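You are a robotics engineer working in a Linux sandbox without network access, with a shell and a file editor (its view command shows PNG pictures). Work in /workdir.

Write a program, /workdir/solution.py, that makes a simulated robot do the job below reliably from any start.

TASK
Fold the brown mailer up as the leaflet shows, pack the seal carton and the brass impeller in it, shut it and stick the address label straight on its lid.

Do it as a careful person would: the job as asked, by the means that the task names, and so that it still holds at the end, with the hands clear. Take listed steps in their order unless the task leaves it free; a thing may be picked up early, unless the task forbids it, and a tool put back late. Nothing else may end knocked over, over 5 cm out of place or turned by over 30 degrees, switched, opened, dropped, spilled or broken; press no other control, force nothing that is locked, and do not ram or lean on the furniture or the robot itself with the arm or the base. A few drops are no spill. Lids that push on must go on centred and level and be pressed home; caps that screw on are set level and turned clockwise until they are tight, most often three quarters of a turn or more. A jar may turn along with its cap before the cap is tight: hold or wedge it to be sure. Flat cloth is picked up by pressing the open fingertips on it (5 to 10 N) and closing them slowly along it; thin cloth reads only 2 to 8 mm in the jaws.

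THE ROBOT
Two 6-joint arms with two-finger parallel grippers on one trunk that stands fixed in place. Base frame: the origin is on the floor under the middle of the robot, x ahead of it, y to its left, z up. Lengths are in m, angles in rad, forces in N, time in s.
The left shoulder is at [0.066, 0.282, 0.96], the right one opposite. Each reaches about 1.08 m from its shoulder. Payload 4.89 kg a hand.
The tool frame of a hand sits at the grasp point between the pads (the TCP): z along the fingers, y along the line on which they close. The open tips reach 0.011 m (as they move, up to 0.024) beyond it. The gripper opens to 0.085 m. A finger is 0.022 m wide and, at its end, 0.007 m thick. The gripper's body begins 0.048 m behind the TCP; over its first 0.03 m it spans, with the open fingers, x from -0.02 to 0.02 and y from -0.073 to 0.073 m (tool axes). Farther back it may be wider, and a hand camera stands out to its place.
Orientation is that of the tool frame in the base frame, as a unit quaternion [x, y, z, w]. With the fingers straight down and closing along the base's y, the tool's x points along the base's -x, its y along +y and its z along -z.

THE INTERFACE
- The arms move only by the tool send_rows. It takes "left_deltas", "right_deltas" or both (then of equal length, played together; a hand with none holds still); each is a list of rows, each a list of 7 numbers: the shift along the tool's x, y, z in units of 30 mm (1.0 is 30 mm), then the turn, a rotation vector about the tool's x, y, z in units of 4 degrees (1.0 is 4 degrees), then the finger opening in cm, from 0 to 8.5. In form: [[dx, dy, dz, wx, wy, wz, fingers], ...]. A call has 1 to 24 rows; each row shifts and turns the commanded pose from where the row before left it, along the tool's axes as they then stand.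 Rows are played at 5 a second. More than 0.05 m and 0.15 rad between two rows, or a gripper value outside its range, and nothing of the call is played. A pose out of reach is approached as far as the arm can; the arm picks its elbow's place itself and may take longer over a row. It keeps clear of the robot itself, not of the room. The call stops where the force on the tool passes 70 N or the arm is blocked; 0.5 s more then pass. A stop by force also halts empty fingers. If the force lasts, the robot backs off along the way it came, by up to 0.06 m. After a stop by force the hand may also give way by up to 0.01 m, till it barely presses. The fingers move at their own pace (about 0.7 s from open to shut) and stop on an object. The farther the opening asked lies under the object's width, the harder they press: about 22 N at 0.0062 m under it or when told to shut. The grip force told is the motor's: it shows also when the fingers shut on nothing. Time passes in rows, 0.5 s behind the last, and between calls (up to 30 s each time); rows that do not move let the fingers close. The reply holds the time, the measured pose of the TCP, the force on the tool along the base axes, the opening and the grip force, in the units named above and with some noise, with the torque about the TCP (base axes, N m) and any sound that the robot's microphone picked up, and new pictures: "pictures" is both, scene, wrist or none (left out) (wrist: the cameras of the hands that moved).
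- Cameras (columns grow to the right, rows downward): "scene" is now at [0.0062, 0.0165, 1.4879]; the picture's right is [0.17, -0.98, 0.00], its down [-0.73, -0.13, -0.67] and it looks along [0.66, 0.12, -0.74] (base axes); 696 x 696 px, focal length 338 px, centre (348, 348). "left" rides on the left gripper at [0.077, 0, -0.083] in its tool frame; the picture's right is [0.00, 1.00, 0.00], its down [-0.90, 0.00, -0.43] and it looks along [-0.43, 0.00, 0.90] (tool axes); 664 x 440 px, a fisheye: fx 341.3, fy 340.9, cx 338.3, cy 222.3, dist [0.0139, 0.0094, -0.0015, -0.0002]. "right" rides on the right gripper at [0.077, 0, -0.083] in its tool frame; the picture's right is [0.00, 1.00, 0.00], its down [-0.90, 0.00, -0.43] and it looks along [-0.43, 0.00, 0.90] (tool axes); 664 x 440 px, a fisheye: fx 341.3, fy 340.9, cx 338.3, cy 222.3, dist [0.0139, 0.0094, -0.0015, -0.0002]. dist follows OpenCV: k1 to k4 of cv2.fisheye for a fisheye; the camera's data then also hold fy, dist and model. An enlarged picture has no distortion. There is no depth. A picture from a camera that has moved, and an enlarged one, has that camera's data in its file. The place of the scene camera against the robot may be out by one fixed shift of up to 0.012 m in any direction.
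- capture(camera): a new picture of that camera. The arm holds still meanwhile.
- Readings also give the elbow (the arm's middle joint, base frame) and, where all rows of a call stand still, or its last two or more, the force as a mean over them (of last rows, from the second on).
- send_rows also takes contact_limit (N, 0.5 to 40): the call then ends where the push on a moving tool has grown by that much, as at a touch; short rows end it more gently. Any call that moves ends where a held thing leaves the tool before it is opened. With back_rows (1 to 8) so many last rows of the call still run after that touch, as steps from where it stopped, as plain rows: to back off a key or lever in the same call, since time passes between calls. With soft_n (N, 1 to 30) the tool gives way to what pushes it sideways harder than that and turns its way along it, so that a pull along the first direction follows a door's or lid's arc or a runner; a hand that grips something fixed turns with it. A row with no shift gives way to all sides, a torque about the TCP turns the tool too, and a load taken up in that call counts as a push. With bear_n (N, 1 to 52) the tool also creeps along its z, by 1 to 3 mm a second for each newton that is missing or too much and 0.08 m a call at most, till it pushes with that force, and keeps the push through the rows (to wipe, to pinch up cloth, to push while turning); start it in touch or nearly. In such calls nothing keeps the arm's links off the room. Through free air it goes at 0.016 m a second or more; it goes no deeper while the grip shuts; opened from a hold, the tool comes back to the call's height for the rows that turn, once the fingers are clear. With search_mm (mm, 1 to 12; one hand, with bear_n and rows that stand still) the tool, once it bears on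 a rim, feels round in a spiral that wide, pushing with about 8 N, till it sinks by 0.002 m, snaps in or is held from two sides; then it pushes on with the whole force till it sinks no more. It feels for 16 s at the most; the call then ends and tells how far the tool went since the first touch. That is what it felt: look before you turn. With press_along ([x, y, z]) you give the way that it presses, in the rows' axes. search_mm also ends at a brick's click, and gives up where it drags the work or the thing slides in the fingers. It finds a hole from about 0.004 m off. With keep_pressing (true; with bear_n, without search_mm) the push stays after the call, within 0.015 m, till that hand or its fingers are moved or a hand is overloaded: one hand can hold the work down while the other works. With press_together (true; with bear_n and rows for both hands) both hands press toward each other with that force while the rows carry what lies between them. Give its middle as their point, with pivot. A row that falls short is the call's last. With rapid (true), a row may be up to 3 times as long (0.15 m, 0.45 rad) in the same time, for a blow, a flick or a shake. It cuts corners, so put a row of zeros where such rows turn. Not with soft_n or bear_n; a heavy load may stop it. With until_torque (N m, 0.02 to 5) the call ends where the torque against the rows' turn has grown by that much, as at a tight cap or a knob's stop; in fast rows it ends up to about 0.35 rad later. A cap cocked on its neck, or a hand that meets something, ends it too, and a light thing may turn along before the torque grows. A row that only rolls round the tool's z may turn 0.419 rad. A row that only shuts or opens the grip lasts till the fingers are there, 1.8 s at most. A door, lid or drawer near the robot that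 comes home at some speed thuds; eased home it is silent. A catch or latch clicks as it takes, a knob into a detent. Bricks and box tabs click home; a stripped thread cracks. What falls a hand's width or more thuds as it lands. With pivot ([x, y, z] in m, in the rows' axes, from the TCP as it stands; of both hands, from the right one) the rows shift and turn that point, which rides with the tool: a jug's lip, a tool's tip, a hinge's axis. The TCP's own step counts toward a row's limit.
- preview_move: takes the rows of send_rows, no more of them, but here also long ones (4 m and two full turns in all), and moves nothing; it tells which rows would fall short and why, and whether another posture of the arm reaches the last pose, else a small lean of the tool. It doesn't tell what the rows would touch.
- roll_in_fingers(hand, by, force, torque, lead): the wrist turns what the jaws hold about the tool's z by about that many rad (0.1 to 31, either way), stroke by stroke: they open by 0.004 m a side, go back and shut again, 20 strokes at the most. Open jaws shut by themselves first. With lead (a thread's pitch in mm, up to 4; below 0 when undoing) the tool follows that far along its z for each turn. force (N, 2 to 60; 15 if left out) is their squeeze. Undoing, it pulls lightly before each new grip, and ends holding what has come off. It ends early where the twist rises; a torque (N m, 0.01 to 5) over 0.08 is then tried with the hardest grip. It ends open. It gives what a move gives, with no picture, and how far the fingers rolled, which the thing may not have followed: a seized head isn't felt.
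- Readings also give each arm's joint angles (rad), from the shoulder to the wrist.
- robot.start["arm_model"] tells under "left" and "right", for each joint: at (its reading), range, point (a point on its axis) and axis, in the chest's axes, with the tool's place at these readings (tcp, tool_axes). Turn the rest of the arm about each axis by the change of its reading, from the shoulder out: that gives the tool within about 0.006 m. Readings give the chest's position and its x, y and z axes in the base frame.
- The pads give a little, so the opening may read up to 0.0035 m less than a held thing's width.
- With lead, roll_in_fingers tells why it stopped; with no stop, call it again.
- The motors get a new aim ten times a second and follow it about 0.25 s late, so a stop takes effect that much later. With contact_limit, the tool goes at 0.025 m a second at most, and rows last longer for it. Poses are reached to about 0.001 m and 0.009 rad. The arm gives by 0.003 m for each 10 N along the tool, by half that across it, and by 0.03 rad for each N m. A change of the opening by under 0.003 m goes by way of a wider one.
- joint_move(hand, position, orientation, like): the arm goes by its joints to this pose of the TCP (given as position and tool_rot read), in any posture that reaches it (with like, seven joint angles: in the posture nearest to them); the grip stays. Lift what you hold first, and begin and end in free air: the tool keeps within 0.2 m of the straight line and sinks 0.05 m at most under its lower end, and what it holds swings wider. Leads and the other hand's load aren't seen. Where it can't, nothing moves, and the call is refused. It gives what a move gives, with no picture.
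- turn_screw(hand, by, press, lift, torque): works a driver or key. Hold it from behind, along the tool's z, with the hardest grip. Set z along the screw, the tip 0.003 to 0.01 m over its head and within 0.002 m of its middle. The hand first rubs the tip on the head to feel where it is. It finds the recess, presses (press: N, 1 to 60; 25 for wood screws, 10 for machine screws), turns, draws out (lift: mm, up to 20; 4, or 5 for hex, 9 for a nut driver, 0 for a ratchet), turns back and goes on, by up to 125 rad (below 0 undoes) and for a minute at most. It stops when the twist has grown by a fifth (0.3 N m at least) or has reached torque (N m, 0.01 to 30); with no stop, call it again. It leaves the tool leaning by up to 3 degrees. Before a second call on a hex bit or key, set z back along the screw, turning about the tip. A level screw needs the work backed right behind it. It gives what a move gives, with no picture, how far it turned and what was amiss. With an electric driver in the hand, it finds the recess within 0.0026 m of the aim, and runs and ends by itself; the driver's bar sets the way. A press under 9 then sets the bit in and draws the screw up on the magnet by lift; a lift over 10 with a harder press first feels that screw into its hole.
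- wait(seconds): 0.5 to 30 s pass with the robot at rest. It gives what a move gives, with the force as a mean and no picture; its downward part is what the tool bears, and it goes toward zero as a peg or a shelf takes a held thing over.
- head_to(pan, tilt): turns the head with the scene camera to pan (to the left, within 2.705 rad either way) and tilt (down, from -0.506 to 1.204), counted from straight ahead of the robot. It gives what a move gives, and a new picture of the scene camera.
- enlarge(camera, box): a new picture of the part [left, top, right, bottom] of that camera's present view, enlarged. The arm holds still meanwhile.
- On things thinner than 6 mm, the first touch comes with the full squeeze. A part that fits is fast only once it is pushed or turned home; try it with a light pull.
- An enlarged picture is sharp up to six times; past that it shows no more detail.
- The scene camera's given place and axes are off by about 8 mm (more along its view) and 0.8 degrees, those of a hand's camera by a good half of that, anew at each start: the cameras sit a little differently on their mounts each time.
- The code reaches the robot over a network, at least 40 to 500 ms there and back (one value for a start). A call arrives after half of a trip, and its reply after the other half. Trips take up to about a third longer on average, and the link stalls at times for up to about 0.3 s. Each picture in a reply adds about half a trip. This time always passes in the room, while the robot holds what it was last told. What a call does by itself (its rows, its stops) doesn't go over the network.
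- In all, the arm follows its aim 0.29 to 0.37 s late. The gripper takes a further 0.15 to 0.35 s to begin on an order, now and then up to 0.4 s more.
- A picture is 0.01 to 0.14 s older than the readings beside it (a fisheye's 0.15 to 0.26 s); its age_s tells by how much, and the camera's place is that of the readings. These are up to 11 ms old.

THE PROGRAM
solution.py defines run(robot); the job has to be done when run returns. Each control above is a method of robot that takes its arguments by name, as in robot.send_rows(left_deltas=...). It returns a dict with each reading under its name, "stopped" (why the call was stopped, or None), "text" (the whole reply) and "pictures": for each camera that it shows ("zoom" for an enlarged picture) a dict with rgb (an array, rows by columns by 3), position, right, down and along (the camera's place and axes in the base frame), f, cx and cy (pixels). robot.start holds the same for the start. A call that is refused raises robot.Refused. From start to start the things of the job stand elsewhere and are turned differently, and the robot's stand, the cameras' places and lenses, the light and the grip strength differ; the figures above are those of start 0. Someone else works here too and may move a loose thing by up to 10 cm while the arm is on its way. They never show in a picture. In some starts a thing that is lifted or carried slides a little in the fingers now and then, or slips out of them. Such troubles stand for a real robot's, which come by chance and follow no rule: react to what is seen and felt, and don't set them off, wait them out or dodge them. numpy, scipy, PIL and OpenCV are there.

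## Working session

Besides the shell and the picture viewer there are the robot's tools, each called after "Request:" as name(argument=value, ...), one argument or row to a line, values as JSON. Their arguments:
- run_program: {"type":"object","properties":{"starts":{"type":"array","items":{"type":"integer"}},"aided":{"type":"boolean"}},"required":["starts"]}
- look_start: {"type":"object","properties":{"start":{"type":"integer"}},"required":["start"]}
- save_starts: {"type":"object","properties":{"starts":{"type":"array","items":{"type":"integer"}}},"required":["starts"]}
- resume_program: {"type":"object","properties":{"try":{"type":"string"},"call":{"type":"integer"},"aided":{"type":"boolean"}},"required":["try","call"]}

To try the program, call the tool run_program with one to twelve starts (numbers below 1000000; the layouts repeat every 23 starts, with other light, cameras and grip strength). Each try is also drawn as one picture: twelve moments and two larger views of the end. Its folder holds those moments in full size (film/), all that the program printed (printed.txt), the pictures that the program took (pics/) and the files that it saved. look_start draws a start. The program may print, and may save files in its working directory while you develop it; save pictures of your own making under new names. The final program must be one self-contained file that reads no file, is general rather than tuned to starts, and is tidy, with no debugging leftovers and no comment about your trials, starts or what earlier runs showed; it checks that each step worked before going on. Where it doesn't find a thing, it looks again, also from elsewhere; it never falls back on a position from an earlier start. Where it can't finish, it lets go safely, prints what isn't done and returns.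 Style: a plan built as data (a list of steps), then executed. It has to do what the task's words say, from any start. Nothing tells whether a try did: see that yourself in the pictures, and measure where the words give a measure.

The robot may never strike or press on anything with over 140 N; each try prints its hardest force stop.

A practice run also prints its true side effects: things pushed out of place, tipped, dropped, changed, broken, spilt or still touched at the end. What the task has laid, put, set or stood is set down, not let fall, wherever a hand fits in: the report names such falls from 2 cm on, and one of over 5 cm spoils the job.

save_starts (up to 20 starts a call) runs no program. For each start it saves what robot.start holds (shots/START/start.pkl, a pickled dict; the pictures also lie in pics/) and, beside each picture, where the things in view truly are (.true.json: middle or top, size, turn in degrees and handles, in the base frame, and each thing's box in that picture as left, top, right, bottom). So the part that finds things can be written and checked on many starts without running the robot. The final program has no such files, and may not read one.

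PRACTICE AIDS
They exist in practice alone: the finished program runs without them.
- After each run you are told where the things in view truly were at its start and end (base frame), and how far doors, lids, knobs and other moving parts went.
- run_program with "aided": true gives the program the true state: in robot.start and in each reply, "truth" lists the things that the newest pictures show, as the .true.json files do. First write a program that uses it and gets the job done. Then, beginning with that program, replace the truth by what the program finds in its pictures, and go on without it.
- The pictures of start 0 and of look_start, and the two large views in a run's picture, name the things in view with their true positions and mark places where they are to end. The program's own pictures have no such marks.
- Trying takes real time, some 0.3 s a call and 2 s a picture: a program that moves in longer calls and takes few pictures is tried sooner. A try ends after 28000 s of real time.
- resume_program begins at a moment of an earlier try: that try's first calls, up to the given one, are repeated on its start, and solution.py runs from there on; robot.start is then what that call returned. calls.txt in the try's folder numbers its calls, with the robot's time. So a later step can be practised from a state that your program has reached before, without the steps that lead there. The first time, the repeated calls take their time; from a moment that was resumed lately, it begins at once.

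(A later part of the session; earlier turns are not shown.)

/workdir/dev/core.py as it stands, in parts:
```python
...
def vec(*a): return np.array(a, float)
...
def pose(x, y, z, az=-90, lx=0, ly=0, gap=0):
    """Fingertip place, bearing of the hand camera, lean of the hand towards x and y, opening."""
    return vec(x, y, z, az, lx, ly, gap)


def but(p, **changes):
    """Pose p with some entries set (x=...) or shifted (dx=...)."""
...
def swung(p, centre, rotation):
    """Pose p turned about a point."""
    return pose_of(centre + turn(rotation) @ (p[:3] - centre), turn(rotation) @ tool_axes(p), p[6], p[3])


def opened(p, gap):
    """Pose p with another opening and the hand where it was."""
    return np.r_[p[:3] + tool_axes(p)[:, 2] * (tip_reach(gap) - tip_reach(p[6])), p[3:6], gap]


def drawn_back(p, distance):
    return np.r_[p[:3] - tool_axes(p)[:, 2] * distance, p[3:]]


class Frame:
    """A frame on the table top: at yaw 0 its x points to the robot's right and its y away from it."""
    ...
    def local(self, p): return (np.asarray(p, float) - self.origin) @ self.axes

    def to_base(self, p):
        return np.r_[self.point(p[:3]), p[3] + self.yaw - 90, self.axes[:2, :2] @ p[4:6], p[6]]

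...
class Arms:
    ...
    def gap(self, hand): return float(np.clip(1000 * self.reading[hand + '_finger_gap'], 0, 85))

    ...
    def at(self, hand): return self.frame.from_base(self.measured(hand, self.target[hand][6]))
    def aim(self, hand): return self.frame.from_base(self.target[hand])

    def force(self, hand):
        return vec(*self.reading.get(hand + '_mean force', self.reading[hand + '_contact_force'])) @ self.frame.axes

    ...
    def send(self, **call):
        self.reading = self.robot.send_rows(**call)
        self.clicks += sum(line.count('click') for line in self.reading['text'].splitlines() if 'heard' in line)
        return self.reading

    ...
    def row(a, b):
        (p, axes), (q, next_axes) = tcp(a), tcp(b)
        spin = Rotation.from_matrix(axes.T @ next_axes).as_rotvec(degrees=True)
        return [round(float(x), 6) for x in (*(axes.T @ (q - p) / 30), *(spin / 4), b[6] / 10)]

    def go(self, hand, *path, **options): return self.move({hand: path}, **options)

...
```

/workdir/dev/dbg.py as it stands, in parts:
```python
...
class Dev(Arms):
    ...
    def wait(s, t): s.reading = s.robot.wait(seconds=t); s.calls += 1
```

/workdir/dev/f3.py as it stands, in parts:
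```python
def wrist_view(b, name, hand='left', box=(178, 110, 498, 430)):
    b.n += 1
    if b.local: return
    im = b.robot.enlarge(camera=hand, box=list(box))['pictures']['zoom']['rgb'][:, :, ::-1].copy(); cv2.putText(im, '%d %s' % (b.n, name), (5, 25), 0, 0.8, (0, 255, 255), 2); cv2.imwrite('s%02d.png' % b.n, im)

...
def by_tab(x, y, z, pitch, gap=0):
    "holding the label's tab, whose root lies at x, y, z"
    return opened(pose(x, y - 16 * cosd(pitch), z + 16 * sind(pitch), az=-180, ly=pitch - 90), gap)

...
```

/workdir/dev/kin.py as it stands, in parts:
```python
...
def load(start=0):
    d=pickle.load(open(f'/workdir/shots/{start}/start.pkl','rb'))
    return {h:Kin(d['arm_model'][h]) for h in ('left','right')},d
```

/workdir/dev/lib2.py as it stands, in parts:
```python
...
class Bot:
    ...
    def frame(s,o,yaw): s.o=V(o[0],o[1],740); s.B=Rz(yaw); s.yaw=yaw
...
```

View /tmp/a.png

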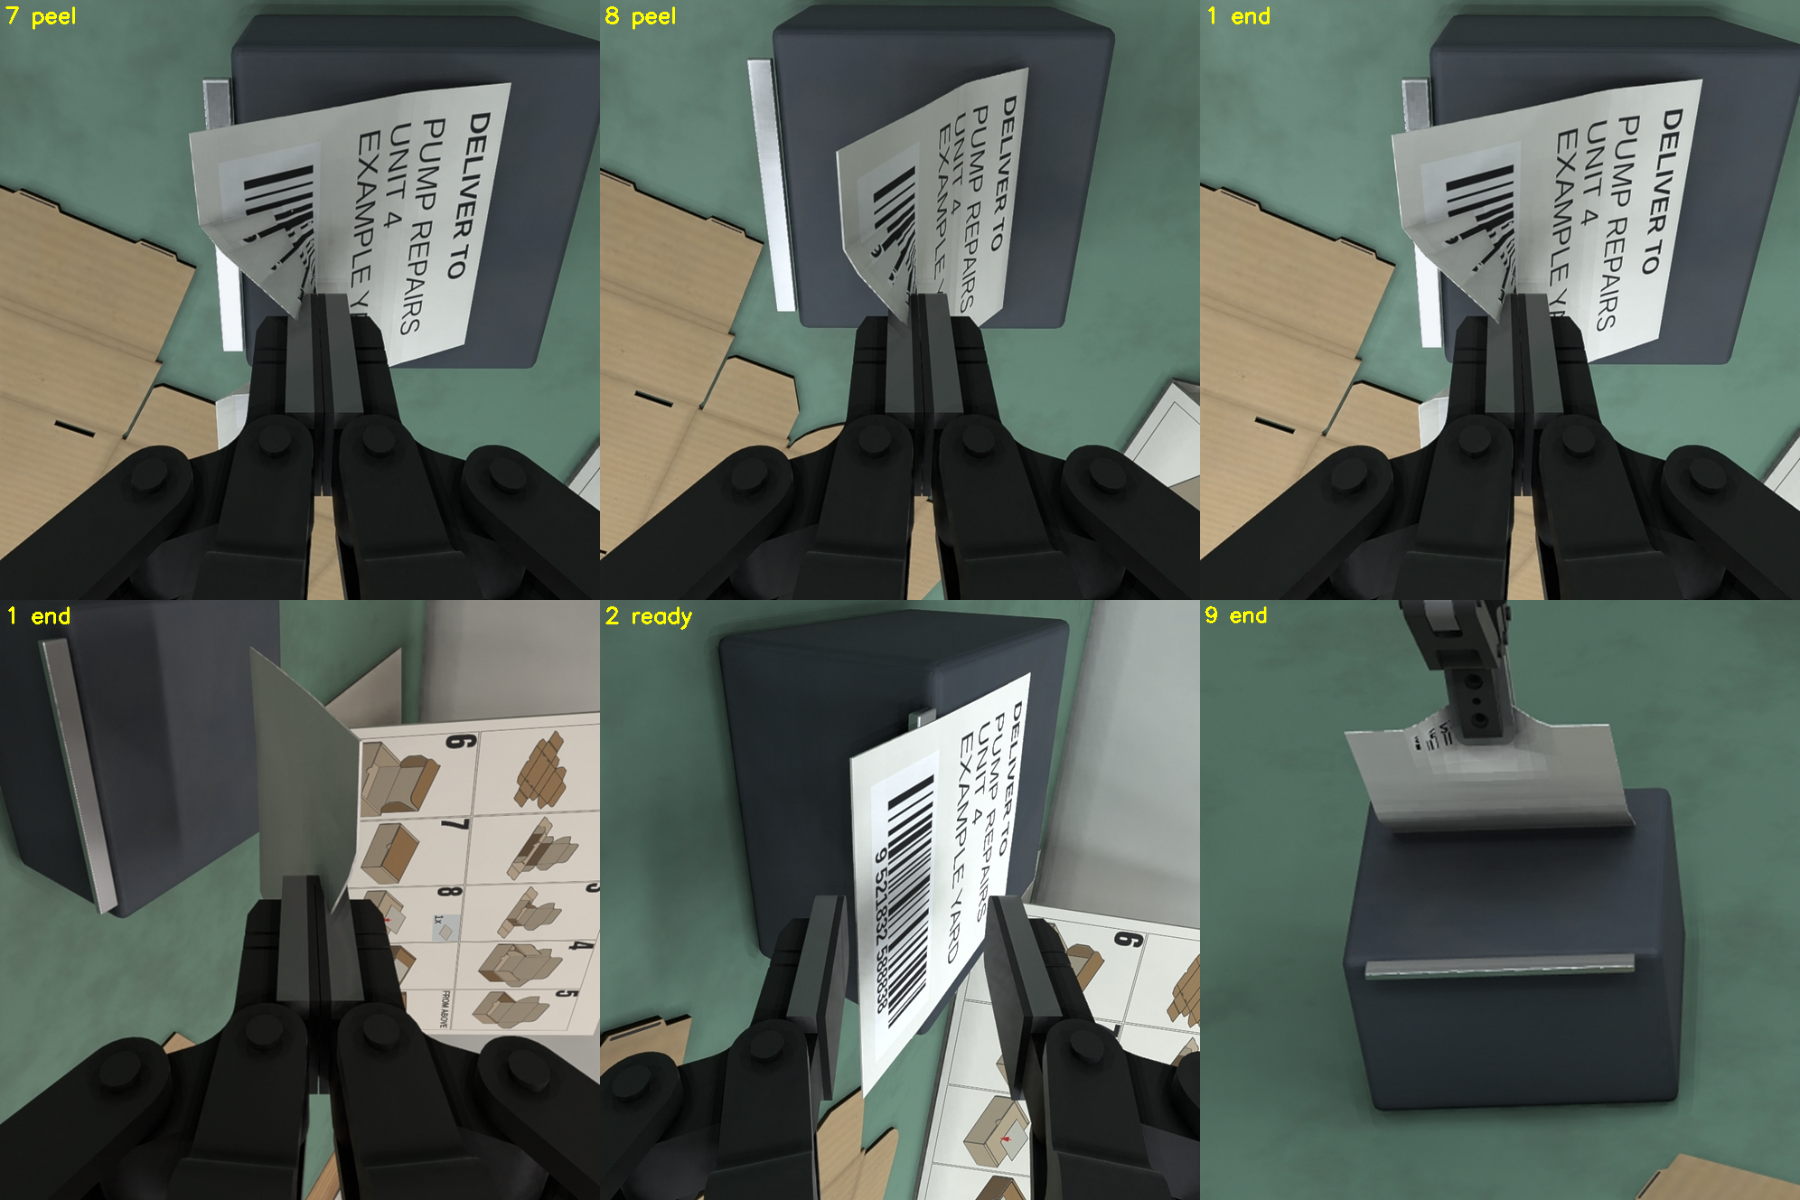

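```bash
cd /workdir; python3 -c "
import mujoco; print(mujoco.__version__); print([a for a in dir(mujoco.MjModel) if 'adhes' in a.lower()])"; cat runs/039_start0/printed.txt | cut -c1-600; cat runs/039_start0/calls.txt | head -20; python3 - <<'E'
import json,glob
for f in sorted(glob.glob('shots/0/pics/*scene*.true.json')):
    for t in json.load(open(f)) if isinstance(json.load(open(f)),list) else json.load(open(f)).get('things',[]):
        if 'label' in t['name']: print(t)
E
```

```text
3.10.0
[]
mode static
1:0.1,-1.0,-10.3 3:-0.9,-0.7,-10.5 4:-0.9,-1.2,-10.2 5:-0.7,-1.4,-10.2 7:-1.1,-1.5,-9.8 8:-1.8,-1.9,-9.6 9:-1.8,-2.0,-9.5 11:-1.7,-2.9,-8.7 12:-0.9,-2.0,-4.5 13:-0.0,0.2,-0.1 FREE
1 3.6 s send_rows
2 5.2 s send_rows
3 6.9 s send_rows
4 9.0 s send_rows
5 11.9 s send_rows
6 13.2 s send_rows
7 14.6 s send_rows
8 15.9 s send_rows
9 17.2 s send_rows
10 18.5 s send_rows
11 19.9 s send_rows
12 21.2 s send_rows
13 22.5 s send_rows
14 23.8 s send_rows
15 25.1 s send_rows
{'name': 'address label', 'centre': [0.857, 0.378, 0.815], 'size': [0.095, 0.095, 0.0], 'yaw': -76.0, 'tilt': 0, 'foot_top_z': [0.814, 0.816], 'box': [268, 272, 300, 292]}
{'name': 'label feeder', 'centre': [0.891, 0.387, 0.777], 'size': [0.12, 0.118, 0.075], 'yaw': -76.0, 'tilt': 0, 'foot_top_z': [0.74, 0.815], 'box': [266, 265, 306, 303]}
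```

```bash
cd /workdir; cat > dev/f4.py <<'E'

def lab(b): return ' '.join('%s%s/%d' % (t['name'][0], b.frame.local(1000 * np.array(t['centre'])).round(), t['tilt']) for t in b.reading['truth'] if 'label' in t['name'])
def peel_test(b, hand):
    hand = 'left'; t = [t for t in b.robot.start['truth'] if 'address' in t['name']][0]; b.frame = Frame(1000 * t['centre'][0], 1000 * t['centre'][1], t['yaw'] + 90)
    g = lambda pitch, gap=0, dy=0, dz=0: by_tab(0, -15.8 + dy, 75 + dz, pitch, gap)
    b.go(hand, but(drawn_back(g(32, 46), 70), dz=30), drawn_back(g(32, 46), 40)); b.go(hand, g(32, 46), step=15, still=1)
    b.go(hand, g(32, 10), still=1); b.go(hand, g(32), still=4)
    b.go(hand, *[g(p) for p in (50, 70, 90)], still=2)
    def shift(d, rows=4):
        a = b.target[hand]; b.target[hand] = b.frame.to_base(b.aim(hand) + np.r_[d, 0, 0, 0, 0]); b.send(left_deltas=[b.row(a, b.target[hand])] + [[0] * 7] * rows)
    def servo(F, n=3):
        for _ in range(n): shift(np.clip((b.force(hand) - F) / 3.5, -3, 3))
    def f(): return '%.0f:%.1f,%.1f,%.1f' % (b.reading['time_s'], *b.force(hand))
    servo(vec(0, 0, 0)); print('zero', f(), b.at(hand)[:3])
    for _ in range(2): b.wait(12); print(f(), end=' ')
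    shift(vec(0, 0, 1)); shift(vec(0, 0, 1)); print('probe', f(), lab(b))
    if b.force(hand)[2] > -1.5: return print('FREE without load')
    servo(vec(0, 0, -8), 2); print('load', f(), b.at(hand)[:3])
    for _ in range(16):
        b.wait(3); print(f(), end=' ')
        if np.linalg.norm(vec(*b.reading[hand + '_contact_force'])) < 2: print('FREE'); break
    print(b.at(hand)[:3], lab(b))
def run(robot):
    b = Dev(robot); peel_test(b, 0)
E
cat dev/core.py dev/dbg.py dev/f1.py dev/f2.py dev/f3.py dev/f4.py > solution.py
```

```text
(no output)
```

Request:
run_program(
  starts=[0,9,12,4,7,8],
  aided=true,
)

```text
start 0: the program ran to its end; ended at 46 s after 12 calls; force stops 0; side effects: ml label is still touched; picture: runs/041_start0/film.png
truly, at the start (base frame, m): brown mailer middle [0.724, 0.101, 0.741], turned -103.0 degrees; seal carton middle [0.834, -0.19, 0.749], turned -50.0 degrees; brown mailer inside top [0.728, 0.1, 0.743], turned -103.0 degrees; brass impeller middle [0.728, -0.191, 0.749], turned 21.0 degrees; address label middle [0.857, 0.378, 0.815], turned -76.0 degrees; brown mailer left front ear middle [0.666, 0.233, 0.741], turned to -0.0 degrees (shut 90.0, open 0.0); brown mailer left inner wall middle [0.769, 0.29, 0.741], turned to 0.0 degrees (shut 90.0, open 0.0); brown mailer left wall top middle [0.761, 0.257, 0.741], turned to 0.0 degrees (shut 90.0, open 0.0); brown mailer left outer wall middle [0.753, 0.223, 0.741], turned to -0.0 degrees (shut 90.0, open 0.0); brown mailer front wall middle [0.639, 0.122, 0.741], turned to 0.0 degrees (shut 90.0, open 0.0); label feeder middle [0.891, 0.387, 0.777], turned -76.0 degrees; brown mailer left back ear middle [0.835, 0.193, 0.741], turned to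 0.0 degrees (shut 90.0, open 0.0); brown mailer right inner wall middle [0.679, -0.088, 0.741], turned to 0.0 degrees (shut 90.0, open 0.0); brown mailer right wall top middle [0.687, -0.054, 0.741], turned to 0.0 degrees (shut 90.0, open 0.0); brown mailer right front ear middle [0.613, 0.009, 0.741], turned to -0.0 degrees (shut 90.0, open 0.0); brown mailer right outer wall middle [0.695, -0.02, 0.741], turned to -0.0 degrees (shut 90.0, open 0.0)
truly, at the end (base frame, m): brown mailer middle [0.724, 0.101, 0.741], turned -103.0 degrees; seal carton middle [0.834, -0.19, 0.749], turned -50.0 degrees; brown mailer inside top [0.728, 0.1, 0.743], turned -103.0 degrees; brass impeller middle [0.728, -0.191, 0.749], turned 21.0 degrees; address label middle [0.856, 0.381, 0.833], turned -76.0 degrees; label feeder middle [0.891, 0.387, 0.777], turned -77.0 degrees; brown mailer left inner wall middle [0.769, 0.29, 0.741], turned to 0.0 degrees (shut 90.0, open 0.0); brown mailer left wall top middle [0.761, 0.257, 0.741], turned to 0.0 degrees (shut 90.0, open 0.0); brown mailer left outer wall middle [0.753, 0.223, 0.741], turned to -0.0 degrees (shut 90.0, open 0.0); brown mailer left back ear middle [0.835, 0.193, 0.741], turned to 0.0 degrees (shut 90.0, open 0.0); brown mailer left front ear middle [0.666, 0.233, 0.741], turned to -0.0 degrees (shut 90.0, open 0.0); brown mailer left lid wing middle [0.919, 0.163, 0.741], turned to 0.0 degrees (shut 90.0, open 0.0); brown mailer back wall middle [0.81, 0.081, 0.741], turned to -0.0 degrees (shut 90.0, open 0.0); brown mailer lid middle [0.894, 0.061, 0.741], turned to -0.0 degrees (shut 90.0, open 0.0); brown mailer front wall middle [0.639, 0.122, 0.741], turned to 0.0 degrees (shut 90.0, open 0.0); brown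 mailer right inner wall middle [0.679, -0.088, 0.741], turned to 0.0 degrees (shut 90.0, open 0.0)
truly, parts that move: brown mailer left front ear turns from 90 (shut) to 0 (open) degrees: -0 at the start, -0 to -0 on the way, -0 at the end; brown mailer left inner wall turns from 90 (shut) to 0 (open) degrees: 0 at the start, 0 to 0 on the way, 0 at the end; brown mailer left wall top turns from 90 (shut) to 0 (open) degrees: 0 at the start, 0 to 0 on the way, 0 at the end; brown mailer left outer wall turns from 90 (shut) to 0 (open) degrees: -0 at the start, -0 to -0 on the way, -0 at the end; brown mailer front wall turns from 90 (shut) to 0 (open) degrees: 0 at the start, 0 to 0 on the way, 0 at the end; brown mailer left back ear turns from 90 (shut) to 0 (open) degrees: 0 at the start, 0 to 0 on the way, 0 at the end; brown mailer right inner wall turns from 90 (shut) to 0 (open) degrees: 0 at the start, 0 to 0 on the way, 0 at the end; brown mailer right wall top turns from 90 (shut) to 0 (open) degrees: 0 at the start, 0 to 0 on the way, 0 at the end
zero 17:2.7,0.4,0.0 [ -0.6 -16.1  90.9]
30:4.3,0.2,-2.1 42:5.8,0.2,-2.4 probe 46:-0.3,-0.2,0.3 a[-3. -0. 93.]/6 l[-1. 35. 37.]/0
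FREE without load

start 9: the program ran to its end; ended at 107 s after 30 calls; force stops 0; side effects: ml label is still touched; picture: runs/041_start9/film.png
truly, at the start (base frame, m): brown mailer middle [0.729, 0.074, 0.741], turned -101.0 degrees; seal carton middle [0.762, -0.312, 0.749], turned -167.0 degrees; brown mailer inside top [0.733, 0.073, 0.743], turned -101.0 degrees; brass impeller middle [0.876, -0.177, 0.749], turned 13.0 degrees; address label middle [0.858, 0.358, 0.815], turned -105.0 degrees; brown mailer left front ear middle [0.667, 0.204, 0.741], turned to -0.0 degrees (shut 90.0, open 0.0); brown mailer left inner wall middle [0.768, 0.265, 0.741], turned to 0.0 degrees (shut 90.0, open 0.0); brown mailer left wall top middle [0.761, 0.231, 0.741], turned to 0.0 degrees (shut 90.0, open 0.0); brown mailer left outer wall middle [0.754, 0.197, 0.741], turned to -0.0 degrees (shut 90.0, open 0.0); brown mailer right inner wall middle [0.691, -0.116, 0.741], turned to 0.0 degrees (shut 90.0, open 0.0); brown mailer right wall top middle [0.698, -0.082, 0.741], turned to 0.0 degrees (shut 90.0, open 0.0); brown mailer front wall middle [0.643, 0.092, 0.741], turned to 0.0 degrees (shut 90.0, open 0.0); brown mailer right outer wall middle [0.705, -0.048, 0.741], turned to -0.0 degrees (shut 90.0, open 0.0); label feeder middle [0.892, 0.349, 0.777], turned -105.0 degrees; brown mailer left back ear middle [0.837, 0.17, 0.741], turned to 0.0 degrees (shut 90.0, open 0.0); brown mailer right back ear middle [0.791, -0.056, 0.741], turned to 0.0 degrees (shut 90.0, open 0.0)
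truly, at the end (base frame, m): brown mailer middle [0.729, 0.074, 0.741], turned -101.0 degrees; seal carton middle [0.762, -0.312, 0.749], turned -167.0 degrees; brown mailer inside top [0.733, 0.073, 0.743], turned -101.0 degrees; brass impeller middle [0.876, -0.177, 0.749], turned 13.0 degrees; address label middle [0.859, 0.359, 0.831], turned -105.0 degrees; label feeder middle [0.892, 0.349, 0.777], turned -105.0 degrees; brown mailer left inner wall middle [0.768, 0.265, 0.741], turned to 0.0 degrees (shut 90.0, open 0.0); brown mailer left wall top middle [0.761, 0.231, 0.741], turned to 0.0 degrees (shut 90.0, open 0.0); brown mailer left outer wall middle [0.754, 0.197, 0.741], turned to -0.0 degrees (shut 90.0, open 0.0); brown mailer left back ear middle [0.837, 0.17, 0.741], turned to 0.0 degrees (shut 90.0, open 0.0); brown mailer left lid wing middle [0.922, 0.143, 0.741], turned to 0.0 degrees (shut 90.0, open 0.0); brown mailer left front ear middle [0.667, 0.204, 0.741], turned to -0.0 degrees (shut 90.0, open 0.0); brown mailer right inner wall middle [0.691, -0.116, 0.741], turned to 0.0 degrees (shut 90.0, open 0.0); brown mailer back wall middle [0.816, 0.057, 0.741], turned to -0.0 degrees (shut 90.0, open 0.0); brown mailer right wall top middle [0.698, -0.082, 0.741], turned to 0.0 degrees (shut 90.0, open 0.0); brown mailer lid middle [0.9, 0.04, 0.741], turned to -0.0 degrees (shut 90.0, open 0.0)
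truly, parts that move: brown mailer left front ear turns from 90 (shut) to 0 (open) degrees: -0 at the start, -0 to -0 on the way, -0 at the end; brown mailer left inner wall turns from 90 (shut) to 0 (open) degrees: 0 at the start, 0 to 0 on the way, 0 at the end; brown mailer left wall top turns from 90 (shut) to 0 (open) degrees: 0 at the start, 0 to 0 on the way, 0 at the end; brown mailer left outer wall turns from 90 (shut) to 0 (open) degrees: -0 at the start, -0 to -0 on the way, -0 at the end; brown mailer right inner wall turns from 90 (shut) to 0 (open) degrees: 0 at the start, 0 to 0 on the way, 0 at the end; brown mailer right wall top turns from 90 (shut) to 0 (open) degrees: 0 at the start, 0 to 0 on the way, 0 at the end; brown mailer front wall turns from 90 (shut) to 0 (open) degrees: 0 at the start, 0 to 0 on the way, 0 at the end; brown mailer right outer wall turns from 90 (shut) to 0 (open) degrees: -0 at the start, -0 to -0 on the way, -0 at the end
zero 18:1.3,-2.2,-1.9 [  0.2 -15.7  91.3]
31:2.2,-2.5,-2.4 43:2.1,-2.4,-1.9 probe 47:-1.6,2.9,-4.8 a[-1.  1. 91.]/0 l[-0. 35. 37.]/0
load 50:0.7,-1.4,-8.5 [ -0.3 -14.9  91.8]
54:0.5,-1.0,-8.4 57:0.8,-0.9,-7.8 61:1.1,-0.7,-7.3 64:1.5,-0.8,-6.8 68:1.6,-0.6,-6.4 72:1.4,-0.8,-5.9 75:1.4,-0.7,-5.7 79:1.6,-0.7,-5.7 82:1.6,-0.6,-5.4 86:1.6,-0.5,-5.1 90:1.5,-0.6,-5.1 93:1.8,-0.6,-5.0 97:1.9,-0.5,-4.6 100:2.0,-0.7,-4.3 104:2.1,-0.6,-4.3 107:2.1,-0.5,-4.3 [  0.2 -15.   93.4] a[-1.  1. 91.]/0 l[-0. 35. 37.]/0

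start 12: the program ran to its end; ended at 57 s after 15 calls; force stops 0; side effects: ml label is still touched; picture: runs/041_start12/film.png
truly, at the start (base frame, m): brown mailer middle [0.741, -0.012, 0.741], turned -84.0 degrees; seal carton middle [0.832, -0.349, 0.749], turned -5.0 degrees; brown mailer inside top [0.745, -0.012, 0.743], turned -84.0 degrees; brass impeller middle [0.912, -0.222, 0.749], turned 125.0 degrees; address label middle [0.89, 0.386, 0.815], turned -94.0 degrees; brown mailer left inner wall middle [0.722, 0.181, 0.741], turned to 0.0 degrees (shut 90.0, open 0.0); brown mailer left front ear middle [0.643, 0.094, 0.741], turned to -0.0 degrees (shut 90.0, open 0.0); brown mailer left wall top middle [0.725, 0.147, 0.741], turned to 0.0 degrees (shut 90.0, open 0.0); brown mailer left outer wall middle [0.729, 0.112, 0.741], turned to -0.0 degrees (shut 90.0, open 0.0); brown mailer right inner wall middle [0.76, -0.206, 0.741], turned to 0.0 degrees (shut 90.0, open 0.0); brown mailer right front ear middle [0.666, -0.135, 0.741], turned to -0.0 degrees (shut 90.0, open 0.0); brown mailer right wall top middle [0.756, -0.172, 0.741], turned to 0.0 degrees (shut 90.0, open 0.0); brown mailer right outer wall middle [0.753, -0.137, 0.741], turned to -0.0 degrees (shut 90.0, open 0.0); brown mailer left back ear middle [0.816, 0.11, 0.741], turned to 0.0 degrees (shut 90.0, open 0.0); brown mailer front wall middle [0.654, -0.021, 0.741], turned to -0.0 degrees (shut 90.0, open 0.0); brown mailer right back ear middle [0.838, -0.119, 0.741], turned to 0.0 degrees (shut 90.0, open 0.0)
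truly, at the end (base frame, m): brown mailer middle [0.741, -0.012, 0.741], turned -84.0 degrees; seal carton middle [0.832, -0.349, 0.749], turned -5.0 degrees; brown mailer inside top [0.745, -0.012, 0.743], turned -84.0 degrees; brass impeller middle [0.912, -0.222, 0.749], turned 125.0 degrees; address label middle [0.891, 0.386, 0.833], turned -94.0 degrees; label feeder middle [0.926, 0.384, 0.777], turned -94.0 degrees; brown mailer left inner wall middle [0.722, 0.181, 0.741], turned to 0.0 degrees (shut 90.0, open 0.0); brown mailer left lid wing middle [0.905, 0.109, 0.741], turned to 0.0 degrees (shut 90.0, open 0.0); brown mailer left back ear middle [0.816, 0.11, 0.741], turned to 0.0 degrees (shut 90.0, open 0.0); brown mailer left wall top middle [0.725, 0.147, 0.741], turned to 0.0 degrees (shut 90.0, open 0.0); brown mailer left outer wall middle [0.729, 0.112, 0.741], turned to -0.0 degrees (shut 90.0, open 0.0); brown mailer right inner wall middle [0.76, -0.206, 0.741], turned to 0.0 degrees (shut 90.0, open 0.0); brown mailer right front ear middle [0.666, -0.135, 0.741], turned to -0.0 degrees (shut 90.0, open 0.0); brown mailer right wall top middle [0.756, -0.172, 0.741], turned to 0.0 degrees (shut 90.0, open 0.0); brown mailer right outer wall middle [0.753, -0.137, 0.741], turned to -0.0 degrees (shut 90.0, open 0.0); brown mailer left front ear middle [0.643, 0.094, 0.741], turned to -0.0 degrees (shut 90.0, open 0.0)
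truly, parts that move: brown mailer left inner wall turns from 90 (shut) to 0 (open) degrees: 0 at the start, 0 to 0 on the way, 0 at the end; brown mailer left front ear turns from 90 (shut) to 0 (open) degrees: -0 at the start, -0 to -0 on the way, -0 at the end; brown mailer left wall top turns from 90 (shut) to 0 (open) degrees: 0 at the start, 0 to 0 on the way, 0 at the end; brown mailer left outer wall turns from 90 (shut) to 0 (open) degrees: -0 at the start, -0 to -0 on the way, -0 at the end; brown mailer right inner wall turns from 90 (shut) to 0 (open) degrees: 0 at the start, 0 to 0 on the way, 0 at the end; brown mailer right front ear turns from 90 (shut) to 0 (open) degrees: -0 at the start, -0 to -0 on the way, -0 at the end; brown mailer right wall top turns from 90 (shut) to 0 (open) degrees: 0 at the start, 0 to 0 on the way, 0 at the end; brown mailer right outer wall turns from 90 (shut) to 0 (open) degrees: -0 at the start, -0 to -0 on the way, -0 at the end
zero 20:0.0,0.3,0.4 [ -0.8 -15.9  91.1]
32:0.1,0.1,-0.0 45:2.4,-0.0,-0.2 probe 49:4.2,1.1,-3.4 a[ 0.  0. 91.]/0 l[-1. 36. 37.]/0
load 53:0.3,-0.3,-3.1 [  0.4 -15.5  94.9]
57:-0.1,-0.2,0.0 FREE
[  0.4 -15.5  94.9] a[-0.  1. 93.]/6 l[-1. 36. 37.]/0

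start 4: the program ran to its end; ended at 94 s after 26 calls; force stops 0; side effects: ml label is still touched; picture: runs/041_start4/film.png
truly, at the start (base frame, m): brown mailer middle [0.745, 0.057, 0.741], turned -92.0 degrees; seal carton middle [0.825, -0.208, 0.749], turned -134.0 degrees; brown mailer inside top [0.749, 0.057, 0.743], turned -92.0 degrees; brass impeller middle [0.919, -0.165, 0.749], turned 149.0 degrees; address label middle [0.765, 0.419, 0.815], turned -110.0 degrees; label feeder middle [0.798, 0.407, 0.777], turned -110.0 degrees; brown mailer right inner wall middle [0.737, -0.137, 0.741], turned to 0.0 degrees (shut 90.0, open 0.0); brown mailer left inner wall middle [0.752, 0.251, 0.741], turned to 0.0 degrees (shut 90.0, open 0.0); brown mailer left wall top middle [0.751, 0.216, 0.741], turned to 0.0 degrees (shut 90.0, open 0.0); brown mailer left front ear middle [0.663, 0.175, 0.741], turned to -0.0 degrees (shut 90.0, open 0.0); brown mailer right wall top middle [0.739, -0.103, 0.741], turned to 0.0 degrees (shut 90.0, open 0.0); scrap tray middle [0.73, -0.47, 0.755], turned -90.0 degrees; brown mailer right front ear middle [0.654, -0.055, 0.741], turned to -0.0 degrees (shut 90.0, open 0.0); brown mailer left outer wall middle [0.75, 0.182, 0.741], turned to -0.0 degrees (shut 90.0, open 0.0); brown mailer right outer wall middle [0.74, -0.068, 0.741], turned to -0.0 degrees (shut 90.0, open 0.0); brown mailer left back ear middle [0.836, 0.168, 0.741], turned to 0.0 degrees (shut 90.0, open 0.0)
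truly, at the end (base frame, m): brown mailer middle [0.745, 0.057, 0.741], turned -92.0 degrees; seal carton middle [0.825, -0.208, 0.749], turned -134.0 degrees; brown mailer inside top [0.749, 0.057, 0.743], turned -92.0 degrees; brass impeller middle [0.919, -0.165, 0.749], turned 149.0 degrees; address label middle [0.765, 0.419, 0.832], turned -110.0 degrees; label feeder middle [0.798, 0.407, 0.777], turned -110.0 degrees; brown mailer left inner wall middle [0.752, 0.251, 0.741], turned to 0.0 degrees (shut 90.0, open 0.0); brown mailer left wall top middle [0.751, 0.216, 0.741], turned to 0.0 degrees (shut 90.0, open 0.0); brown mailer left outer wall middle [0.75, 0.182, 0.741], turned to -0.0 degrees (shut 90.0, open 0.0); brown mailer left front ear middle [0.663, 0.175, 0.741], turned to -0.0 degrees (shut 90.0, open 0.0); brown mailer left back ear middle [0.836, 0.168, 0.741], turned to 0.0 degrees (shut 90.0, open 0.0); brown mailer left lid wing middle [0.924, 0.155, 0.741], turned to 0.0 degrees (shut 90.0, open 0.0); brown mailer right inner wall middle [0.737, -0.137, 0.741], turned to 0.0 degrees (shut 90.0, open 0.0); brown mailer right wall top middle [0.739, -0.103, 0.741], turned to 0.0 degrees (shut 90.0, open 0.0); scrap tray middle [0.73, -0.47, 0.755], turned -90.0 degrees; brown mailer right front ear middle [0.654, -0.055, 0.741], turned to -0.0 degrees (shut 90.0, open 0.0)
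truly, parts that move: brown mailer right inner wall turns from 90 (shut) to 0 (open) degrees: 0 at the start, 0 to 0 on the way, 0 at the end; brown mailer left inner wall turns from 90 (shut) to 0 (open) degrees: 0 at the start, 0 to 0 on the way, 0 at the end; brown mailer left wall top turns from 90 (shut) to 0 (open) degrees: 0 at the start, 0 to 0 on the way, 0 at the end; brown mailer left front ear turns from 90 (shut) to 0 (open) degrees: -0 at the start, -0 to -0 on the way, -0 at the end; brown mailer right wall top turns from 90 (shut) to 0 (open) degrees: 0 at the start, 0 to 0 on the way, 0 at the end; brown mailer right front ear turns from 90 (shut) to 0 (open) degrees: -0 at the start, -0 to -0 on the way, -0 at the end; brown mailer left outer wall turns from 90 (shut) to 0 (open) degrees: -0 at the start, -0 to -0 on the way, -0 at the end; brown mailer right outer wall turns from 90 (shut) to 0 (open) degrees: -0 at the start, -0 to -0 on the way, -0 at the end
zero 18:-0.0,-0.5,-0.1 [  1.  -16.   90.5]
31:-0.7,-0.8,0.0 44:-1.6,-0.7,0.1 probe 47:0.4,-0.2,-5.5 a[ 0.  0. 91.]/0 l[-0. 35. 37.]/0
load 51:-0.2,-0.1,-8.3 [  0.6 -16.   90.8]
54:-0.3,-0.4,-8.5 58:0.3,-0.5,-8.3 61:0.2,-0.8,-8.3 65:-0.5,-0.9,-7.8 69:0.5,-0.9,-7.3 72:0.1,-0.8,-6.2 76:-0.2,-0.8,-5.3 80:-0.1,-0.8,-4.5 83:0.2,-0.7,-4.2 87:-0.0,-0.8,-3.6 90:-0.1,-0.6,-3.6 94:0.0,0.1,-0.1 FREE
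[  0.8 -16.   93.9] a[ 0.  0. 92.]/3 l[-0. 35. 37.]/0

start 7: the program ran to its end; ended at 93 s after 24 calls; force stops 0; side effects: ml label is still touched; picture: runs/041_start7/film.png
truly, at the start (base frame, m): brown mailer middle [0.718, 0.066, 0.741], turned -94.0 degrees; seal carton middle [0.766, -0.3, 0.749], turned 39.0 degrees; brown mailer inside top [0.722, 0.066, 0.743], turned -94.0 degrees; brass impeller middle [0.911, -0.233, 0.749], turned 105.0 degrees; address label middle [0.809, 0.376, 0.815], turned -110.0 degrees; brown mailer left front ear middle [0.639, 0.187, 0.741], turned to -0.0 degrees (shut 90.0, open 0.0); brown mailer front wall middle [0.63, 0.072, 0.741], turned to 0.0 degrees (shut 90.0, open 0.0); scrap tray middle [0.73, -0.52, 0.755], turned -90.0 degrees; brown mailer right inner wall middle [0.704, -0.128, 0.741], turned to 0.0 degrees (shut 90.0, open 0.0); brown mailer left outer wall middle [0.726, 0.191, 0.741], turned to -0.0 degrees (shut 90.0, open 0.0); brown mailer left wall top middle [0.728, 0.226, 0.741], turned to 0.0 degrees (shut 90.0, open 0.0); brown mailer left inner wall middle [0.731, 0.26, 0.741], turned to 0.0 degrees (shut 90.0, open 0.0); brown mailer right wall top middle [0.707, -0.093, 0.741], turned to 0.0 degrees (shut 90.0, open 0.0); brown mailer right outer wall middle [0.709, -0.059, 0.741], turned to -0.0 degrees (shut 90.0, open 0.0); brown mailer right front ear middle [0.623, -0.043, 0.741], turned to -0.0 degrees (shut 90.0, open 0.0); brown mailer right back ear middle [0.796, -0.054, 0.741], turned to 0.0 degrees (shut 90.0, open 0.0)
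truly, at the end (base frame, m): brown mailer middle [0.718, 0.066, 0.741], turned -94.0 degrees; seal carton middle [0.766, -0.3, 0.749], turned 39.0 degrees; brown mailer inside top [0.722, 0.066, 0.743], turned -94.0 degrees; brass impeller middle [0.911, -0.233, 0.749], turned 105.0 degrees; address label middle [0.809, 0.375, 0.832], turned -110.0 degrees; label feeder middle [0.842, 0.364, 0.777], turned -110.0 degrees; brown mailer left inner wall middle [0.731, 0.26, 0.741], turned to 0.0 degrees (shut 90.0, open 0.0); brown mailer left wall top middle [0.728, 0.226, 0.741], turned to 0.0 degrees (shut 90.0, open 0.0); brown mailer left outer wall middle [0.726, 0.191, 0.741], turned to -0.0 degrees (shut 90.0, open 0.0); brown mailer left back ear middle [0.812, 0.175, 0.741], turned to 0.0 degrees (shut 90.0, open 0.0); brown mailer left lid wing middle [0.899, 0.159, 0.741], turned to 0.0 degrees (shut 90.0, open 0.0); brown mailer left front ear middle [0.639, 0.187, 0.741], turned to -0.0 degrees (shut 90.0, open 0.0); scrap tray middle [0.73, -0.52, 0.755], turned -90.0 degrees; brown mailer right inner wall middle [0.704, -0.128, 0.741], turned to 0.0 degrees (shut 90.0, open 0.0); brown mailer back wall middle [0.805, 0.06, 0.741], turned to -0.0 degrees (shut 90.0, open 0.0); brown mailer right wall top middle [0.707, -0.093, 0.741], turned to 0.0 degrees (shut 90.0, open 0.0)
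truly, parts that move: brown mailer left front ear turns from 90 (shut) to 0 (open) degrees: -0 at the start, -0 to -0 on the way, -0 at the end; brown mailer front wall turns from 90 (shut) to 0 (open) degrees: 0 at the start, 0 to 0 on the way, 0 at the end; brown mailer right inner wall turns from 90 (shut) to 0 (open) degrees: 0 at the start, 0 to 0 on the way, 0 at the end; brown mailer left outer wall turns from 90 (shut) to 0 (open) degrees: -0 at the start, -0 to -0 on the way, -0 at the end; brown mailer left wall top turns from 90 (shut) to 0 (open) degrees: 0 at the start, 0 to 0 on the way, 0 at the end; brown mailer left inner wall turns from 90 (shut) to 0 (open) degrees: 0 at the start, 0 to 0 on the way, 0 at the end; brown mailer right wall top turns from 90 (shut) to 0 (open) degrees: 0 at the start, 0 to 0 on the way, 0 at the end; brown mailer right outer wall turns from 90 (shut) to 0 (open) degrees: -0 at the start, -0 to -0 on the way, -0 at the end
zero 20:0.1,-2.2,-1.9 [ -0.8 -16.   92.2]
33:0.8,-3.1,-2.7 46:1.1,-3.3,-2.3 probe 50:0.1,-0.4,-5.8 a[ 0.  0. 91.]/0 l[-0. 35. 37.]/0
load 54:0.8,-0.2,-9.3 [ -0.7 -16.2  92.2]
58:0.8,-0.6,-9.4 62:0.8,-0.7,-9.6 66:0.7,-0.6,-9.1 69:0.2,-0.9,-9.0 73:0.6,-1.0,-8.7 77:1.0,-1.3,-7.7 81:-0.5,-1.0,-6.4 85:-0.7,-1.4,-5.8 89:-0.3,-1.3,-5.1 92:-0.1,-0.3,-1.5 FREE
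[ -0.6 -15.4  95.5] a[ 1.  0. 92.]/3 l[-0. 35. 37.]/0

start 8: the program ran to its end; ended at 107 s after 30 calls; force stops 0; side effects: ml label is still touched; picture: runs/041_start8/film.png
truly, at the start (base frame, m): brown mailer middle [0.759, -0.02, 0.741], turned -110.0 degrees; seal carton middle [0.713, -0.35, 0.749], turned -28.0 degrees; brown mailer inside top [0.763, -0.021, 0.743], turned -110.0 degrees; brass impeller middle [0.877, -0.265, 0.749], turned -136.0 degrees; address label middle [0.798, 0.383, 0.815], turned -103.0 degrees; brown mailer left front ear middle [0.716, 0.118, 0.741], turned to -0.0 degrees (shut 90.0, open 0.0); scrap tray middle [0.73, -0.52, 0.755], turned -90.0 degrees; brown mailer front wall middle [0.676, 0.01, 0.741], turned to 0.0 degrees (shut 90.0, open 0.0); brown mailer right inner wall middle [0.693, -0.202, 0.741], turned to 0.0 degrees (shut 90.0, open 0.0); brown mailer right wall top middle [0.705, -0.17, 0.741], turned to 0.0 degrees (shut 90.0, open 0.0); brown mailer left outer wall middle [0.801, 0.098, 0.741], turned to -0.0 degrees (shut 90.0, open 0.0); brown mailer left wall top middle [0.813, 0.131, 0.741], turned to 0.0 degrees (shut 90.0, open 0.0); brown mailer left inner wall middle [0.825, 0.163, 0.741], turned to 0.0 degrees (shut 90.0, open 0.0); brown mailer right outer wall middle [0.716, -0.137, 0.741], turned to -0.0 degrees (shut 90.0, open 0.0); brown mailer right front ear middle [0.638, -0.098, 0.741], turned to -0.0 degrees (shut 90.0, open 0.0); brown mailer right back ear middle [0.801, -0.157, 0.741], turned to 0.0 degrees (shut 90.0, open 0.0)
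truly, at the end (base frame, m): brown mailer middle [0.759, -0.02, 0.741], turned -110.0 degrees; seal carton middle [0.713, -0.35, 0.749], turned -28.0 degrees; brown mailer inside top [0.763, -0.021, 0.743], turned -110.0 degrees; brass impeller middle [0.877, -0.265, 0.749], turned -136.0 degrees; address label middle [0.797, 0.383, 0.831], turned -103.0 degrees; label feeder middle [0.832, 0.375, 0.777], turned -103.0 degrees; brown mailer left inner wall middle [0.825, 0.163, 0.741], turned to 0.0 degrees (shut 90.0, open 0.0); brown mailer left wall top middle [0.813, 0.131, 0.741], turned to 0.0 degrees (shut 90.0, open 0.0); brown mailer left front ear middle [0.716, 0.118, 0.741], turned to -0.0 degrees (shut 90.0, open 0.0); brown mailer left outer wall middle [0.801, 0.098, 0.741], turned to -0.0 degrees (shut 90.0, open 0.0); brown mailer left back ear middle [0.879, 0.059, 0.741], turned to 0.0 degrees (shut 90.0, open 0.0); scrap tray middle [0.73, -0.52, 0.755], turned -90.0 degrees; brown mailer right inner wall middle [0.693, -0.202, 0.741], turned to 0.0 degrees (shut 90.0, open 0.0); brown mailer right wall top middle [0.705, -0.17, 0.741], turned to 0.0 degrees (shut 90.0, open 0.0); brown mailer front wall middle [0.676, 0.01, 0.741], turned to 0.0 degrees (shut 90.0, open 0.0); brown mailer left lid wing middle [0.959, 0.02, 0.741], turned to 0.0 degrees (shut 90.0, open 0.0)
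truly, parts that move: brown mailer left front ear turns from 90 (shut) to 0 (open) degrees: -0 at the start, -0 to -0 on the way, -0 at the end; brown mailer front wall turns from 90 (shut) to 0 (open) degrees: 0 at the start, 0 to 0 on the way, 0 at the end; brown mailer right inner wall turns from 90 (shut) to 0 (open) degrees: 0 at the start, 0 to 0 on the way, 0 at the end; brown mailer right wall top turns from 90 (shut) to 0 (open) degrees: 0 at the start, 0 to 0 on the way, 0 at the end; brown mailer left outer wall turns from 90 (shut) to 0 (open) degrees: -0 at the start, -0 to -0 on the way, -0 at the end; brown mailer left wall top turns from 90 (shut) to 0 (open) degrees: 0 at the start, 0 to 0 on the way, 0 at the end; brown mailer left inner wall turns from 90 (shut) to 0 (open) degrees: 0 at the start, 0 to 0 on the way, 0 at the end; brown mailer right outer wall turns from 90 (shut) to 0 (open) degrees: -0 at the start, -0 to -0 on the way, -0 at the end
zero 18:0.4,-0.7,-0.5 [  0.4 -16.6  92.1]
30:-0.3,-0.7,-0.1 43:0.4,-1.7,0.0 probe 46:0.3,-1.5,-3.5 a[ 0. -1. 91.]/0 l[ 0. 35. 37.]/0
load 50:1.0,-1.1,-8.8 [  0.6 -16.6  92.2]
53:1.7,-1.2,-9.0 57:1.7,-1.3,-9.0 61:1.7,-1.2,-8.6 64:2.1,-1.4,-8.1 68:2.6,-1.2,-7.8 71:2.3,-1.3,-7.3 75:1.3,-1.2,-6.9 78:0.3,-0.7,-6.1 82:0.9,-0.6,-5.8 86:1.1,-0.9,-6.0 89:0.5,-0.8,-5.7 93:0.0,-1.0,-5.1 96:-0.2,-0.9,-4.9 100:-0.3,-0.8,-3.7 104:-0.1,-0.8,-3.3 107:-0.2,-0.9,-2.9 [  0.9 -16.8  94. ] a[ 0. -1. 91.]/0 l[ 0. 35. 37.]/0
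```

```bash
cd /workdir; cat > dev/f4.py <<'E'

def lab(b): return ' '.join('%s%s/%d' % (t['name'][0], b.frame.local(1000 * np.array(t['centre'])).round(), t['tilt']) for t in b.reading['truth'] if 'label' in t['name'])
def peel_test(b, hand):
    c = [t for t in b.robot.start['truth'] if 'carton' in t['name']][0]; b.frame = Frame(1000 * c['centre'][0], 1000 * c['centre'][1], (c['yaw'] + 90 + 90) % 180 - 90)
    b.go('right', pose(0, 0, 100, az=-180, gap=70), pose(0, 0, 10, az=-180, gap=70)); b.go('right', opened(pose(0, 0, 10, az=-180, gap=70), 0), still=5); b.go('right', pose(0, 0, 80, az=-180))
    def cart():
        t = [t for t in b.reading['truth'] if 'carton' in t['name']]
        return 'C' + str((1000 * (np.array(t[0]['centre']) - b.reading['right_position'])).round()) + '/%d' % t[0]['tilt'] if t else ''
    hand = 'left'; t = [t for t in b.robot.start['truth'] if 'address' in t['name']][0]; b.frame = Frame(1000 * t['centre'][0], 1000 * t['centre'][1], t['yaw'] + 90)
    s = 1 if t['centre'][0] < 0.78 else -1
    g = lambda pitch, gap=0, dy=0, dz=0: by_tab(s * 33, -15.8 + dy, 75 + dz, pitch, gap)
    def rep(n): print(n, 't%.0f' % b.reading['time_s'], 'F', b.force(hand), 'M', 10 * vec(*b.reading['left_moment']) @ b.frame.axes, 'g%.1f' % b.gap(hand), lab(b), cart())
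    b.go(hand, but(drawn_back(g(32, 46), 70), dz=30), drawn_back(g(32, 46), 40)); b.go(hand, g(32, 46), step=15, still=1)
    b.go(hand, g(32, 10), still=1); b.go(hand, g(32), still=4); rep('shut %d' % s)
    for a in (2, 4, 7, 10, 15, 22, 30, 45, 60):
        b.go(hand, swung(g(32), vec(s * 15.8, 0, 75), [0, -s * a, 0]), swing=3, still=4); rep('roll %d' % a)
        if a in (10, 60): wrist_view(b, 'roll %d' % a)
        if b.gap(hand) > 5: break
    for _ in range(4): b.wait(15); print(cart(), end=' ')
def run(robot):
    b = Dev(robot); peel_test(b, 0)
E
cat dev/core.py dev/dbg.py dev/f1.py dev/f2.py dev/f3.py dev/f4.py > solution.py
```

```text
(no output)
```

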